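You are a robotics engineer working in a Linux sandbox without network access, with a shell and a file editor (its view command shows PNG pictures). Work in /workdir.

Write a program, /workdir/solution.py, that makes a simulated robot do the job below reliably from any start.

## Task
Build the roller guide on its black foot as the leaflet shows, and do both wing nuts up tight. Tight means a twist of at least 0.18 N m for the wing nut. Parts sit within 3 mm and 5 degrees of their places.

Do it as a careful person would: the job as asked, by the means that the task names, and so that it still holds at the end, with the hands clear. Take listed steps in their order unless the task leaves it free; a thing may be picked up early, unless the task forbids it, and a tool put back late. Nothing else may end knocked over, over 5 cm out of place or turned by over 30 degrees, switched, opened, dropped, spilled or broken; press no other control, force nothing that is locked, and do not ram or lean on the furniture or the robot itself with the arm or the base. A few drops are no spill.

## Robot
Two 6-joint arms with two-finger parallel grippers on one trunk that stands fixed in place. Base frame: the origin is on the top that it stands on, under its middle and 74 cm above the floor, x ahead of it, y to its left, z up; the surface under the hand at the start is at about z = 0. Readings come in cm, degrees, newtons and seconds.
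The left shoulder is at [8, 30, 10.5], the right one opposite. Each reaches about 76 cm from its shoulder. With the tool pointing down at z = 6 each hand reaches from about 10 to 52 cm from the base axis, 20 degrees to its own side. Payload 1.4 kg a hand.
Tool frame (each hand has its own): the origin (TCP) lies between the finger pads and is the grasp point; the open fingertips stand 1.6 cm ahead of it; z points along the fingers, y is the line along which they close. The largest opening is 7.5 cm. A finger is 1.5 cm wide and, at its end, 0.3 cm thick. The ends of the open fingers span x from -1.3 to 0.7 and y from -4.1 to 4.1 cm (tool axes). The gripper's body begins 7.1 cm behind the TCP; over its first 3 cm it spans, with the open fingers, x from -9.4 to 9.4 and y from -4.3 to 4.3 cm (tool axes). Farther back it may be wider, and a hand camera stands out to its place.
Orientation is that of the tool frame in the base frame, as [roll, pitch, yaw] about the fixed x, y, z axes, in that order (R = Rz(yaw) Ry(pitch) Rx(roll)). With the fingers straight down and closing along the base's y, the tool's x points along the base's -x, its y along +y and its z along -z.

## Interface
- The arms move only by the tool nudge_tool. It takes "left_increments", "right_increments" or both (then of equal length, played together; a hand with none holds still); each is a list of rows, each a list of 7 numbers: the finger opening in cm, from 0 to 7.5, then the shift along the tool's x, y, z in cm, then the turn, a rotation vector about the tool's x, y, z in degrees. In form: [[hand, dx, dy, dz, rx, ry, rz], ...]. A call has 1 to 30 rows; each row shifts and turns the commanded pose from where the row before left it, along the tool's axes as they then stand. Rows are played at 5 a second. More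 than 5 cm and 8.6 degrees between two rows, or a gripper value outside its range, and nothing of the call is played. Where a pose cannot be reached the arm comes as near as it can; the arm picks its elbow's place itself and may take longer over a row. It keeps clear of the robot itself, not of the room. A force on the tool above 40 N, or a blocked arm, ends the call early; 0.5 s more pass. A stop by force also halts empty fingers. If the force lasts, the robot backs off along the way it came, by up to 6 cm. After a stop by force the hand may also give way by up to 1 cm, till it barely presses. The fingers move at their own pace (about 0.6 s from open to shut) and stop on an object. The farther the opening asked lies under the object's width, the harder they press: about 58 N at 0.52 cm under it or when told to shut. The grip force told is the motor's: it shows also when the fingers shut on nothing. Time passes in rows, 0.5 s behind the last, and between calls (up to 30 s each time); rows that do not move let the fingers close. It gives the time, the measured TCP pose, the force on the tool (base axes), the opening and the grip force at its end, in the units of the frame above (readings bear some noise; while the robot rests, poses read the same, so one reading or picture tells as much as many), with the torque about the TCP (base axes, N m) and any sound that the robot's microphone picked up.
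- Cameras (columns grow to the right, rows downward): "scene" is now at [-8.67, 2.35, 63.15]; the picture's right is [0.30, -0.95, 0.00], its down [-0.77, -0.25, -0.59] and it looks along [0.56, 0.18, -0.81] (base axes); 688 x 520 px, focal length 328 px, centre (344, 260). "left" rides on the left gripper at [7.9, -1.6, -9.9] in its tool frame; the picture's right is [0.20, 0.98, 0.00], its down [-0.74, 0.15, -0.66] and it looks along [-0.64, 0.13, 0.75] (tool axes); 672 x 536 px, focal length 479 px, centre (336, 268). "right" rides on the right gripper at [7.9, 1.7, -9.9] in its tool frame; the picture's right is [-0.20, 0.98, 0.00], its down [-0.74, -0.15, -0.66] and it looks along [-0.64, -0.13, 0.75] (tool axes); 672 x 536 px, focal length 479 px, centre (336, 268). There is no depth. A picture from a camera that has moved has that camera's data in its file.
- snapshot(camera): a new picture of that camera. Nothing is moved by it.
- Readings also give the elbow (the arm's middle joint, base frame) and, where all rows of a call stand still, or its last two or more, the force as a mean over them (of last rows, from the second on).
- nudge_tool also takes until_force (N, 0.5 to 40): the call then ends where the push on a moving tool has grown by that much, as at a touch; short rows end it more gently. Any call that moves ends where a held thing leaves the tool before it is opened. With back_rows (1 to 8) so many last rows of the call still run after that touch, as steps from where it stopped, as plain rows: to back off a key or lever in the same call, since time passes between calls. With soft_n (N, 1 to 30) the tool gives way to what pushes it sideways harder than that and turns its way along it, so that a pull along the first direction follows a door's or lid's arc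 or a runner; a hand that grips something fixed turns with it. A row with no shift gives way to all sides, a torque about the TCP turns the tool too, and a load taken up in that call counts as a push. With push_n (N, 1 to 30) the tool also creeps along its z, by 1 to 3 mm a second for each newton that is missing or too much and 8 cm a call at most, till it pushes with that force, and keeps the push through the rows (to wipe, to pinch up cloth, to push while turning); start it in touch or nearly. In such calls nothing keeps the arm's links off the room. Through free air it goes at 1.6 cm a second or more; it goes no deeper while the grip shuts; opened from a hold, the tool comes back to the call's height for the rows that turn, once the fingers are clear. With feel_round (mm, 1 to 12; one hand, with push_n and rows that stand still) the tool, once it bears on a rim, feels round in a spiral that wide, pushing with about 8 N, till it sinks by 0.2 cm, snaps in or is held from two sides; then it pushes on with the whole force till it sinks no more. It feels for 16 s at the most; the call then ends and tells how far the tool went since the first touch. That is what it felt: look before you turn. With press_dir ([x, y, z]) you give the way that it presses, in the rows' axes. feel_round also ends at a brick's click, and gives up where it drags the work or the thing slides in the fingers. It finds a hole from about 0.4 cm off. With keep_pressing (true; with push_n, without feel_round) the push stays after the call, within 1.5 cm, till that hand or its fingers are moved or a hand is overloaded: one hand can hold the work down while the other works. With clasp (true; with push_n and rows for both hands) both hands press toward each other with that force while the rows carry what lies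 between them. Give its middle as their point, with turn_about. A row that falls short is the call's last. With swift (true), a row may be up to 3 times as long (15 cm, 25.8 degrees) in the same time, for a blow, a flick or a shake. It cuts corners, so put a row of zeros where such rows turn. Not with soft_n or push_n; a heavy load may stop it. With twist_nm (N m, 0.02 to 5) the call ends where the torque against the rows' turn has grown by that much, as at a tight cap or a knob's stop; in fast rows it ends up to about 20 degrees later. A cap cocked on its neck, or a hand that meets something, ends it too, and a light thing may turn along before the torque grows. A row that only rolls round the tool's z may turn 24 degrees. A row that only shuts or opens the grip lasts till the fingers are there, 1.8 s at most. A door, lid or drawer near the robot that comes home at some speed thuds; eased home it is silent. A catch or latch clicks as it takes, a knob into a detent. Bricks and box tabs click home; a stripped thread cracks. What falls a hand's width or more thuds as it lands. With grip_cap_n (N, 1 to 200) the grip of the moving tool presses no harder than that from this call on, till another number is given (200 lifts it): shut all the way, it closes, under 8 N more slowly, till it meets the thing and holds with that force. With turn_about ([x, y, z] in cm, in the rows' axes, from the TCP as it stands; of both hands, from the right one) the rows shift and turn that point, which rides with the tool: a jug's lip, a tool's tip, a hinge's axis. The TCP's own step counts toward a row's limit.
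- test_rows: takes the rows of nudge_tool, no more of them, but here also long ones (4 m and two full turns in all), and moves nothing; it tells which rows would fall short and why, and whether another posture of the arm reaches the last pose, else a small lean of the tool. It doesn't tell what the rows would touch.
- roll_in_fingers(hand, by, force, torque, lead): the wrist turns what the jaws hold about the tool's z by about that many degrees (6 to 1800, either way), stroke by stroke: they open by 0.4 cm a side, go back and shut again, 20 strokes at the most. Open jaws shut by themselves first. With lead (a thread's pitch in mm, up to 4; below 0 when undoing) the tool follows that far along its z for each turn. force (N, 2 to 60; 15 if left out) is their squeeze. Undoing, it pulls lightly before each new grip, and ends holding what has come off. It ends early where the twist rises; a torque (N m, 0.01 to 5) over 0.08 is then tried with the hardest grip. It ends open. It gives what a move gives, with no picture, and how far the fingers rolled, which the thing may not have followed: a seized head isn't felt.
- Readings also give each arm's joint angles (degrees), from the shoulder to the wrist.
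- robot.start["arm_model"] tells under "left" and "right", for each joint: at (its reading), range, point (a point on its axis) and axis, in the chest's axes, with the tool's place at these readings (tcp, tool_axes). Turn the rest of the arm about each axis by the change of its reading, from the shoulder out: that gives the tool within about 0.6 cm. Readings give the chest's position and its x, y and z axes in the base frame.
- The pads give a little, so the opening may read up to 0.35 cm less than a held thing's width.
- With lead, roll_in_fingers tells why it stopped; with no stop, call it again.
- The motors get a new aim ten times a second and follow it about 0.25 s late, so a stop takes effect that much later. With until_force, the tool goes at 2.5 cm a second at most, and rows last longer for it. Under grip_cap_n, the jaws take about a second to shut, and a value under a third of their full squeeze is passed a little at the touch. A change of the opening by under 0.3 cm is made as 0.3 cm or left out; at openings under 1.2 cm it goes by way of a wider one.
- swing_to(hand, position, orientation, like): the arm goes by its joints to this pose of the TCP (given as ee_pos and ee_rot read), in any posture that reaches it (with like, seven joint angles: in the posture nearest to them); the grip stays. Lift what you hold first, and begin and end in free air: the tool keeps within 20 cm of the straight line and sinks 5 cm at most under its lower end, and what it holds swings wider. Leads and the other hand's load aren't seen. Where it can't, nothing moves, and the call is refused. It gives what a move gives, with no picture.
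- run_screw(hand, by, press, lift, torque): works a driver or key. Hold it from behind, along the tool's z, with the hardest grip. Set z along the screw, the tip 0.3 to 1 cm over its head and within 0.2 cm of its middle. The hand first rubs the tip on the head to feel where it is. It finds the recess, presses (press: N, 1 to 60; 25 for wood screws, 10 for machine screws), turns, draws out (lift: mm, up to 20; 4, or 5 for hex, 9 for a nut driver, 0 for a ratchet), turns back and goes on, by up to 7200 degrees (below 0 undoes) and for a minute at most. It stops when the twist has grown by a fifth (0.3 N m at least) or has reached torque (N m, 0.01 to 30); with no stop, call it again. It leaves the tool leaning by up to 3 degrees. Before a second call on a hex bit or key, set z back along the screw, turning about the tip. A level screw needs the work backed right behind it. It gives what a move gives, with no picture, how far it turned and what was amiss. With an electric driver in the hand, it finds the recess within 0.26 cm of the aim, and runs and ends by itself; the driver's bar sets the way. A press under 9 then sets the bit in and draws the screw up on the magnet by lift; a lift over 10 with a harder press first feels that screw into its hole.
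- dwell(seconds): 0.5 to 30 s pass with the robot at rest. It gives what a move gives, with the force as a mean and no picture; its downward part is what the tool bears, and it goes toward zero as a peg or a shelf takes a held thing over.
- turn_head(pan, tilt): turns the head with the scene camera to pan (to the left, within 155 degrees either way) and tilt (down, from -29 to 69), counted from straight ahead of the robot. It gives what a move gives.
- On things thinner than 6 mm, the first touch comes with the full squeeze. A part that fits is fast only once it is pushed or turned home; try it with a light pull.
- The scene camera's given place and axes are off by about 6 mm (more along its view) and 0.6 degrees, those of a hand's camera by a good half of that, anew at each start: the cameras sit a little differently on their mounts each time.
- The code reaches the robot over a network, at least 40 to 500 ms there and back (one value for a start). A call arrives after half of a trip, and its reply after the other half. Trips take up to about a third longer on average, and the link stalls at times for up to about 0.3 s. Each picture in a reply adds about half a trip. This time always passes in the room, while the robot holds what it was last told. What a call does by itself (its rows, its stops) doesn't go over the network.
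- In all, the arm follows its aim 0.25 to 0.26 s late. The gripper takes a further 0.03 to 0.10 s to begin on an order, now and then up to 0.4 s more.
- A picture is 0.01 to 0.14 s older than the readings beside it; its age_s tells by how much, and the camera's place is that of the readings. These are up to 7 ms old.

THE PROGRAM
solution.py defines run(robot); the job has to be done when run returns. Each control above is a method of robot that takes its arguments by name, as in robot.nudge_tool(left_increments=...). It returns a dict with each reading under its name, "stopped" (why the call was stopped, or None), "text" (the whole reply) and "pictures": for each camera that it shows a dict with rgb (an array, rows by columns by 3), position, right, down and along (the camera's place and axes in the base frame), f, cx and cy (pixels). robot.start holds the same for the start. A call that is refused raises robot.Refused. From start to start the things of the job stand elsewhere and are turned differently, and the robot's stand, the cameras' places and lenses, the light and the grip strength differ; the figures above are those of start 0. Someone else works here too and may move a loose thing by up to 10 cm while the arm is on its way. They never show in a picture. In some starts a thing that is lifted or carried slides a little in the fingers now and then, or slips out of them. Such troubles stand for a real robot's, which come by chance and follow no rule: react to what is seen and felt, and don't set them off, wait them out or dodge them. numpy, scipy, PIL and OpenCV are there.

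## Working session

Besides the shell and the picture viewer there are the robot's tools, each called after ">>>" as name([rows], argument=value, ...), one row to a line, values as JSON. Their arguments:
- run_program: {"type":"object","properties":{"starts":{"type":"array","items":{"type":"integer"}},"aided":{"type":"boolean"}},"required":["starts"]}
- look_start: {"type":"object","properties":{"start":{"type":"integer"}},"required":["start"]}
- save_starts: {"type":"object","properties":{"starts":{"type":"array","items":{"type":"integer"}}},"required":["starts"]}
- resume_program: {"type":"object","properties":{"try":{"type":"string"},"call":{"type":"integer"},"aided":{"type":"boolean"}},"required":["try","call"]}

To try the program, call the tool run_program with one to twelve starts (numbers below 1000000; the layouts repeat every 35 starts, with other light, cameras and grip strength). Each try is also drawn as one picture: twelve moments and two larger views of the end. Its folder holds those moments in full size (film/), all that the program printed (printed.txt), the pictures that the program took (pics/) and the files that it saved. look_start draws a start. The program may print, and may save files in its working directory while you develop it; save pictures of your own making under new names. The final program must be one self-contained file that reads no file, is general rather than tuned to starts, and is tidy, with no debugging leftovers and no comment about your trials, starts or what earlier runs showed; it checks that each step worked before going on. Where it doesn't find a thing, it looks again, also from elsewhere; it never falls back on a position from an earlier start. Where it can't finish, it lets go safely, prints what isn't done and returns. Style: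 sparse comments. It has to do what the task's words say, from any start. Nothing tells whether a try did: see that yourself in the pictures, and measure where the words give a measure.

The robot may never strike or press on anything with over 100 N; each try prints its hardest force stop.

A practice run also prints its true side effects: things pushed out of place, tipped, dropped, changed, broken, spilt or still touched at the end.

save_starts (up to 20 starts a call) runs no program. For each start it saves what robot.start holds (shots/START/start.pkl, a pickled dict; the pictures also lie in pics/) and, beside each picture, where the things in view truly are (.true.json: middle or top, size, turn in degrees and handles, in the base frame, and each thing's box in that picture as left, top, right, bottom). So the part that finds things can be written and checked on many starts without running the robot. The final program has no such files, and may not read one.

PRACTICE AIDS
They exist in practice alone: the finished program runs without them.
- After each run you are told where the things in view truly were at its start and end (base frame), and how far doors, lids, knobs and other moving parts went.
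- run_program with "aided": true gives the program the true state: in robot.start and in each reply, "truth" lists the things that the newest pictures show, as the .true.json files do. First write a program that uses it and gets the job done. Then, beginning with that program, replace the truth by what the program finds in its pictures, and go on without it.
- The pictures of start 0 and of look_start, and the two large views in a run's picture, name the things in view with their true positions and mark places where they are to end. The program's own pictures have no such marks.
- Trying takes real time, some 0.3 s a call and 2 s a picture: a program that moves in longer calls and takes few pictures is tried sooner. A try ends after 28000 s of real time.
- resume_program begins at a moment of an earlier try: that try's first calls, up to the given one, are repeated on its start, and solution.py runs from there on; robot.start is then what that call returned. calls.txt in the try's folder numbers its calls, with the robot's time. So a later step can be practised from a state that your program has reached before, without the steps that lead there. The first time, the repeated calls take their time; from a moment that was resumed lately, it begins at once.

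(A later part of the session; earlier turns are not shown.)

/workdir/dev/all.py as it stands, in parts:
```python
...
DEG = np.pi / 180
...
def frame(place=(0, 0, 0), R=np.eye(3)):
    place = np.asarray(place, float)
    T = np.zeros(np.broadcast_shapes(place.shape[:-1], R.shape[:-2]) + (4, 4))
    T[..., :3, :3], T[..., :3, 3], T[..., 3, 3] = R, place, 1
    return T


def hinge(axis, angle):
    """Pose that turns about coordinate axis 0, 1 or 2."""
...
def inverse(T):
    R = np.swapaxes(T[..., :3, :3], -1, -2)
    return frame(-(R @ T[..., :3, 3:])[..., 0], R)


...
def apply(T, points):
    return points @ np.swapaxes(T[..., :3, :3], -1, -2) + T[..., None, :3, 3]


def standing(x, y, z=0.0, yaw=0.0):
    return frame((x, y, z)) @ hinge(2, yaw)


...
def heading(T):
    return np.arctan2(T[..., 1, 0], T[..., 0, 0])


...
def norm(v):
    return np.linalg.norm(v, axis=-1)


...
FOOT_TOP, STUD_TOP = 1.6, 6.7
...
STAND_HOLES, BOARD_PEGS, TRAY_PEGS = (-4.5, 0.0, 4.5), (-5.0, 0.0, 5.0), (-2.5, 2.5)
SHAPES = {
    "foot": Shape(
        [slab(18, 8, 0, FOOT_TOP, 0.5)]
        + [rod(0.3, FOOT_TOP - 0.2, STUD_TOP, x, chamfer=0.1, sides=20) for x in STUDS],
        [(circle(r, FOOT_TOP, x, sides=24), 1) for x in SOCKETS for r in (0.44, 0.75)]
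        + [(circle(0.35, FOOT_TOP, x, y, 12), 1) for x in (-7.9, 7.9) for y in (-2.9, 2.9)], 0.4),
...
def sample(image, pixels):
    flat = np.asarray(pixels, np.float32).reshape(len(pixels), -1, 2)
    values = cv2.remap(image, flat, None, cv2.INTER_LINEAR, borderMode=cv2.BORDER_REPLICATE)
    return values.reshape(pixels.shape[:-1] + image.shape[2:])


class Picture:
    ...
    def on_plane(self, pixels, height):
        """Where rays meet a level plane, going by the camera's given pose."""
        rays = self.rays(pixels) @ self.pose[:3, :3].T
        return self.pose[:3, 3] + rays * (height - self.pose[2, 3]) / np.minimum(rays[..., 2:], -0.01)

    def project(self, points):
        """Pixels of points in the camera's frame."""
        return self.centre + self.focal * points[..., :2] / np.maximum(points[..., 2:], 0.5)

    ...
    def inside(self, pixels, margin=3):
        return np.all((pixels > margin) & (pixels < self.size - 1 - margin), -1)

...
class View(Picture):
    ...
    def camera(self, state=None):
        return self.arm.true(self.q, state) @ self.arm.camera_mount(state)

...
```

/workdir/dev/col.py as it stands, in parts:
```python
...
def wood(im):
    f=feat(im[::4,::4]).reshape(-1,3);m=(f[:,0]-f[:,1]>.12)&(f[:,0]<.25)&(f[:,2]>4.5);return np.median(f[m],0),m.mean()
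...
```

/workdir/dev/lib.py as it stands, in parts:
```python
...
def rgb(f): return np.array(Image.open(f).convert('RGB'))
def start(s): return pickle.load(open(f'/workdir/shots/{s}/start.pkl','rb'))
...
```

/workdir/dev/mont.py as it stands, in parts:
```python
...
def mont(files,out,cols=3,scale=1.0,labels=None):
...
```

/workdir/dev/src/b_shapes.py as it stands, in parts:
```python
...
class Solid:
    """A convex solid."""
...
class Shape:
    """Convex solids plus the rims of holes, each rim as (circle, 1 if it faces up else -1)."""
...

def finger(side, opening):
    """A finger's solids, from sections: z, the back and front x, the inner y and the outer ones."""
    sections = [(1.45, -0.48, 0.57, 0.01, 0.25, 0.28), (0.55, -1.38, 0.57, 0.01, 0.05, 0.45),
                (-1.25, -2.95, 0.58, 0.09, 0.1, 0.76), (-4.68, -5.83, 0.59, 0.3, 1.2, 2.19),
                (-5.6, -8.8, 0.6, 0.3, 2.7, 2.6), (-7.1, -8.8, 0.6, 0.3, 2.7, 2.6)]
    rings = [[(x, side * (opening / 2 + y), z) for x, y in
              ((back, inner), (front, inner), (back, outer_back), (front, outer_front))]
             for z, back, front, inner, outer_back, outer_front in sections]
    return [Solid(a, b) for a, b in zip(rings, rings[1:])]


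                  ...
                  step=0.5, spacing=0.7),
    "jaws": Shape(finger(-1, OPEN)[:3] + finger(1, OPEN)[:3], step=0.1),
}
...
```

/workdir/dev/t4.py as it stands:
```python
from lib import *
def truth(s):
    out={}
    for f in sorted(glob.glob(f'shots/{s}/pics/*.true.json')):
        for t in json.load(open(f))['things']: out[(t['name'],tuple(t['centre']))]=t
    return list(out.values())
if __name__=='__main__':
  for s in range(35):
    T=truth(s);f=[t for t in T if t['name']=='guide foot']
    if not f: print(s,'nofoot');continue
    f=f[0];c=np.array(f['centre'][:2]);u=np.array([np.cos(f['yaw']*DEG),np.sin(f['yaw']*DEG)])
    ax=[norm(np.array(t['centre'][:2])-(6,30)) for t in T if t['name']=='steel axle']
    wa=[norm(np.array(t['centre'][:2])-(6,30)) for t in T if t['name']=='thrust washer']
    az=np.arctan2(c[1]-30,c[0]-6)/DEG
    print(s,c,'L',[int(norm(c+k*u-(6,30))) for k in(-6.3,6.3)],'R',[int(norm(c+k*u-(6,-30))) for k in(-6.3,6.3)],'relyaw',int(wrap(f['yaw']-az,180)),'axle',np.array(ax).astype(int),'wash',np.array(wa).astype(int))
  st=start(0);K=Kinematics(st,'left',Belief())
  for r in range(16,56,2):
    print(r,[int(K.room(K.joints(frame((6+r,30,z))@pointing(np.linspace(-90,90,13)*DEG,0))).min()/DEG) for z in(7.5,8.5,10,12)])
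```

View /workdir/v/a.png

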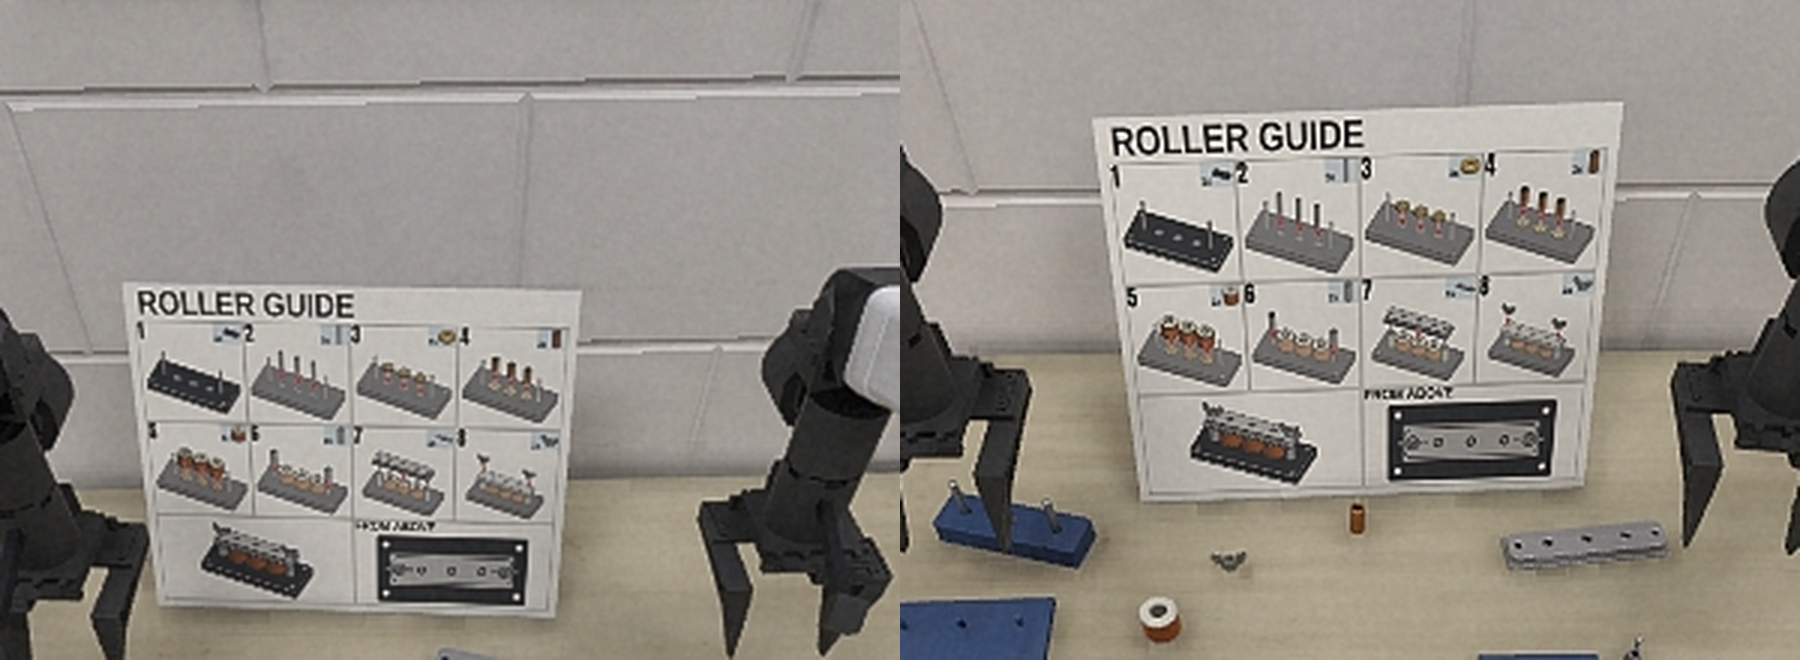

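View /workdir/v/b.png

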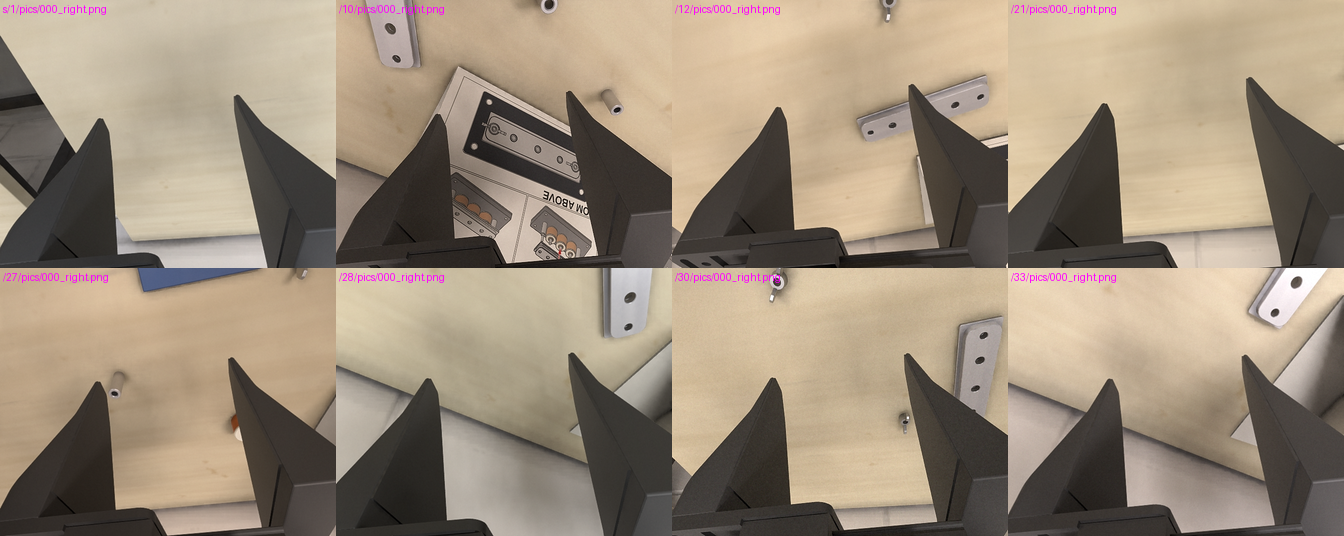

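```bash
cd /workdir; cat > dev/t12.py <<'EOF'
from t4 import *
from scipy.optimize import least_squares
C={29:[(158,605),(555,617),(123,283),(582,292)],12:[(242,500),(685,485),(193,118),(724,102)]}
for s,c in C.items():
    p=Picture(start(s)['pictures']['scene']);px=(np.array(c)+.5)/3-.5+(200,10)
    print(p.on_plane(px[:2],0))
    def f(v):
        x,y,yaw,W,H,l=v
        P=np.array([[0,W/2,0],[0,-W/2,0],[H*np.sin(l),W/2,H*np.cos(l)],[H*np.sin(l),-W/2,H*np.cos(l)]])
        return (p.project(apply(inverse(p.pose)@standing(x,y,0,yaw),P))-px).ravel()
    r=least_squares(f,[55,5,0,35,30,.3]);print(r.x*[1,1,57.3,1,1,57.3],r.fun)
EOF
python dev/t12.py
```

```text
[[ 57.964  28.719   0.   ]
 [ 55.699 -13.903   0.   ]]
[56.831  7.391 -3.05  42.7   30.491 30.362] [ 0.027 -0.006  0.082  0.009 -0.022 -0.066 -0.072  0.062]
[[ 57.008  19.203   0.   ]
 [ 59.604 -23.816   0.   ]]
[58.307 -2.296  3.839 43.127 30.592 30.271] [-0.117  0.357 -0.083 -0.352  0.101 -0.303  0.066  0.3  ]
```

```bash
cd /workdir; python - <<'EOF'
import re
p='dev/src/b_shapes.py';s=open(p).read()
s=s.replace('''def finger(side, opening):''','''def leaflet(depth):
    """The leaflet's corners, from the middle of its lower edge, and their copies that far behind."""
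    return [(x + back, y, z) for x, z in ((0, 0), (15.3, 26.4)) for y in (-21.4, 21.4) for back in (0, depth)]


def finger(side, opening):''')
s=s.replace('''    "jaws": Shape(''','''    "leaflet": Shape([Solid(leaflet(0.2))], step=1.0, spacing=1.2),
    "jaws": Shape(''')
open(p,'w').write(s)
EOF
cat > dev/t13.py <<'EOF'
from t4 import *
import time
def find_leaflet(picture):
    red, blue, light = np.moveaxis(picture.colour - picture.wood, -1, 0)
    woody = ((np.abs(red) < 0.06) & (np.abs(blue) < 0.06) & (light > -0.5)).astype(np.float32)
    edges = (np.hypot(*(norm(slope) for slope in picture.slopes)) > 5 * picture.faint).astype(np.float32)
    printed = np.minimum(cv2.GaussianBlur(edges, (0, 0), 2.5) / 0.4, 1) * (1 - woody)
    across, up = np.mgrid[-19:20:9j, 0.07:0.93:7j].reshape(2, -1)
    sheet = np.c_[15.3 * up, across, 26.4 * up]
    line = np.linspace(-20, 20, 11)
    hem = np.c_[np.full(11, 0.5), line, np.full(11, 0.9)]
    front = np.c_[np.full(11, -1.5), line, np.zeros(11)]
    sides = np.array([(15.3 * u, y, 26.4 * u) for u in (0.1, 0.3, 0.5, 0.7, 0.9) for y in (-24.5, 24.5)])
    parts = ((sheet, printed, 2), (hem, woody, -1), (front, woody, 1), (sides, printed, -1))
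    tries = np.mgrid[20:90:2.5, -45:46:3, -70:71:7].reshape(3, -1).T
    for step in (1, 0.3, 0):
        poses = inverse(picture.pose) @ frame(tries * (1, 1, 0)) @ hinge(2, tries[:, 2] * DEG)
        merits = sum(weight * sample(image, picture.project(apply(poses, points))).mean(1) for points, image, weight in parts)
        best = tries[merits.argmax()]
        tries = best + step * np.mgrid[-3:3:9j, -3:3:9j, -7:7:9j].reshape(3, -1).T
    return standing(*best[:2], 0, best[2] * DEG), merits.max(),printed,woody
ims=[];lab=[]
for s in range(35):
    p=Picture(start(s)['pictures']['scene']);t=time.time();T,m,pr,wo=find_leaflet(p)
    im=p.rgb.astype(np.uint8).copy();c=p.project(apply(inverse(p.pose)@T,np.array(leaflet(0))[[0,2,6,4]]))
    cv2.polylines(im,[c.round().astype(np.int32)],True,(255,0,0),2);ims.append(im[:330,100:600]);lab.append('%d %.2f %s %.0f'%(s,m,T[:2,3].round(),heading(T)/DEG))
print(time.time()-t);mont(ims,'v/a.png',6,.6,lab)
EOF
python dev/t13.py
```

```text
0.07829952239990234
```

View /workdir/v/a.png

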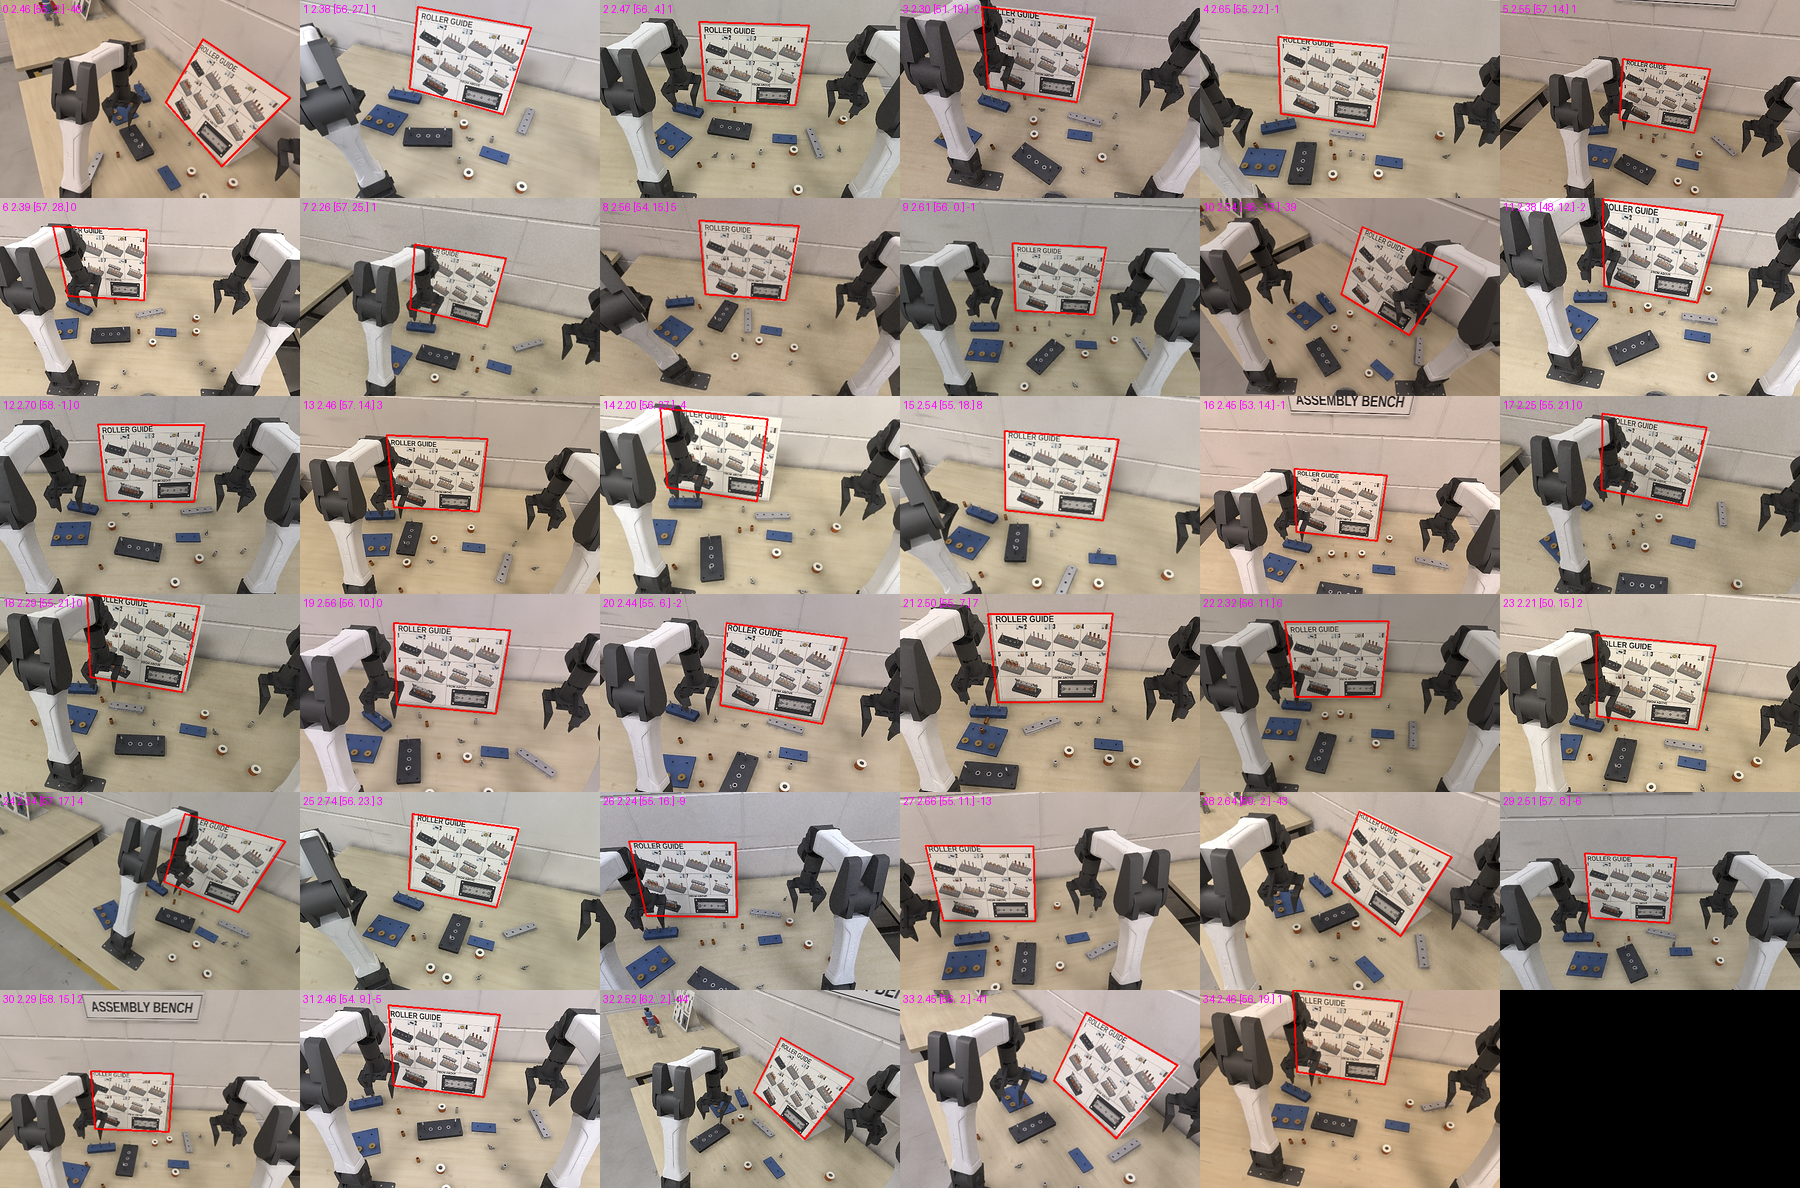

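```bash
cd /workdir; cat > dev/src/h_spot.py <<'EOF'
# ---------------------------------------------------------------- finding things

HOLDERS = ("stand", "board", "tray")
ROUND = ("axle", "washer", "bush", "roller", "spacer")
NESTS = {"stand": ("axle", [(x, 0, 0.4) for x in STAND_HOLES]),
         "board": ("washer", [(x, -3, 1.7) for x in BOARD_PEGS])}
DECKS = {"foot": FOOT_TOP, "stand": 2.2, "board": 0.8, "tray": 0.8}


def postures(kind):
    """The ways a thing can rest, each as (pose, the yaws worth trying)."""
    radius, _, length = SHAPES[kind].corners.max(0)
    lying = frame((-length / 2, 0, radius)) @ hinge(1, np.pi / 2)
    half = np.arange(0, 180, 12) * DEG
    if kind == "nut":
        return [(np.eye(4), half), (frame((0, 0.85, 0.68)) @ hinge(0, 100 * DEG), np.r_[half, half + np.pi])]
    if kind == "axle":
        return [(lying, half)]
    if kind in ROUND:
        return [(np.eye(4), np.zeros(1))] + [(lying, half)] * (kind != "washer")
    return [(np.eye(4), np.arange(0, 180, 5) * DEG)]


def find_leaflet(picture):
    """The likeliest pose of the leaflet in a scene picture, and its merit."""
    red, blue, light = np.moveaxis(picture.colour - picture.wood, -1, 0)
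    woody = ((np.abs(red) < 0.06) & (np.abs(blue) < 0.06) & (light > -0.5)).astype(np.float32)
    edges = (np.hypot(*(norm(slope) for slope in picture.slopes)) > 5 * picture.faint).astype(np.float32)
    printed = np.minimum(cv2.GaussianBlur(edges, (0, 0), 2.5) / 0.4, 1) * (1 - woody)

    def on_sheet(across, heights):
        return np.array([(0.58 * z, y, z) for y in across for z in heights])

    across, heights = np.linspace(-19, 19, 9), np.linspace(2, 24.5, 7)
    cues = ((on_sheet(across, heights), printed, 2), (on_sheet((-24.5, 24.5), heights), printed, -1),
            (on_sheet(across, [0.9]), woody, -1), (on_sheet(across, [0]) - 1.5 * X, woody, 1))
    tries = np.mgrid[20:90:2.5, -60:61:3, -70:71:7].reshape(3, -1).T
    for step in (1, 0.3, 0):
        poses = inverse(picture.pose) @ frame(tries * (1, 1, 0)) @ hinge(2, tries[:, 2] * DEG)
        merits = sum(weight * sample(image, picture.project(apply(poses, points))).mean(1)
                     for points, image, weight in cues)
        best = tries[merits.argmax()]
        tries = best + step * np.mgrid[-3:3:9j, -3:3:9j, -7:7:9j].reshape(3, -1).T
    return merits.max(), standing(*best[:2], 0, best[2] * DEG)


class Plan:
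    """A picture laid onto the table's plane, in which things are spotted by their silhouettes."""

    CELL = 0.15

    def __init__(self, picture, camera, low, high):
        self.eye, self.low = camera[:3, 3], np.asarray(low, float)
        cells = np.dstack(np.meshgrid(*(np.arange(a, b, self.CELL) for a, b in zip(low, high)), [0.0]))
        seen = apply(inverse(camera), cells)
        pixels = picture.project(seen)
        self.shown = picture.inside(pixels, 0) & (seen[..., 2] > 2)
        colour = sample(picture.colour - picture.wood.astype(np.float32), pixels)
        change = colour
        for scale in ((0.08, 0.08, 0.5), (0.05, 0.06, 0.2)):
            self.woody = (norm(change / scale) < 1) & self.shown
            weight = self.woody[..., None].astype(np.float32)
            sums = cv2.blur(np.dstack([colour * weight, weight]), (45, 45))
            change = colour - sums[..., :3] / (sums[..., 3:] + 0.02)
        red, blue, light = np.moveaxis(change, -1, 0)
        self.change = change
        self.odd = (norm(change / (0.06, 0.07, 0.22)) > 1) & self.shown
        self.masks = {"blue": blue - red > 0.48, "orange": (red > 0.15) & (red > -0.55 * blue),
                      "gold": (blue < -0.14) & (red < -0.55 * blue)}
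        self.masks["black"] = (light < -0.55) & (blue > 0.05) & ~self.masks["blue"]
        self.masks["grey"] = self.odd & (blue > -0.1) & (red < 0.12) & ~self.masks["blue"]
        self.masks["white"] = self.masks["grey"] & (light > -0.05)

    def cells(self, points):
        reach = self.eye[2] / np.maximum(self.eye[2] - points[..., 2:], 3)
        return ((self.eye + (points - self.eye) * reach)[..., :2] - self.low) / self.CELL

    def paint(self, canvas, clouds, corner=0, grow=0):
        """Draw the silhouettes of clouds of points."""
        for points in clouds:
            hull = cv2.convexHull((16 * (self.cells(points) - corner)).astype(np.int32))
            cv2.fillConvexPoly(canvas, hull, 1, shift=4)
            if grow:
                cv2.polylines(canvas, [hull], True, 1, int(2 * grow / self.CELL), shift=4)
        return canvas

    def hide(self, clouds, grow):
        self.shown &= self.paint(np.zeros(self.shown.shape, np.uint8), clouds, grow=grow) == 0
EOF
cat > dev/t14.py <<'EOF'
from t4 import *
import time
ims=[]
for s in map(int,sys.argv[1:]):
    p=Picture(start(s)['pictures']['scene']);t=time.time();P=Plan(p,p.pose,(0,-40),(75,60));print(time.time()-t)
    im=np.clip(128+P.change*[400,400,128],0,255)[...,[0,2,1]]
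    rgbp=sample(p.rgb,p.project(apply(inverse(p.pose),np.dstack(np.meshgrid(np.arange(0,75,.15),np.arange(-40,60,.15),[0.])))))
    m=np.full(im.shape,200.)
    for k,c in dict(grey=(110,110,110),white=(255,255,255),black=(0,0,0),blue=(0,0,255),orange=(255,80,0),gold=(255,255,0)).items():m[P.masks[k]]=c
    ims+=[x.astype(np.uint8).transpose(1,0,2)[::-1,::-1].copy() for x in(rgbp,m)]
mont(ims,'v/a.png',2,1.2)
EOF
python dev/t14.py 21 15
```

```text
0.09331798553466797
0.08866500854492188
```

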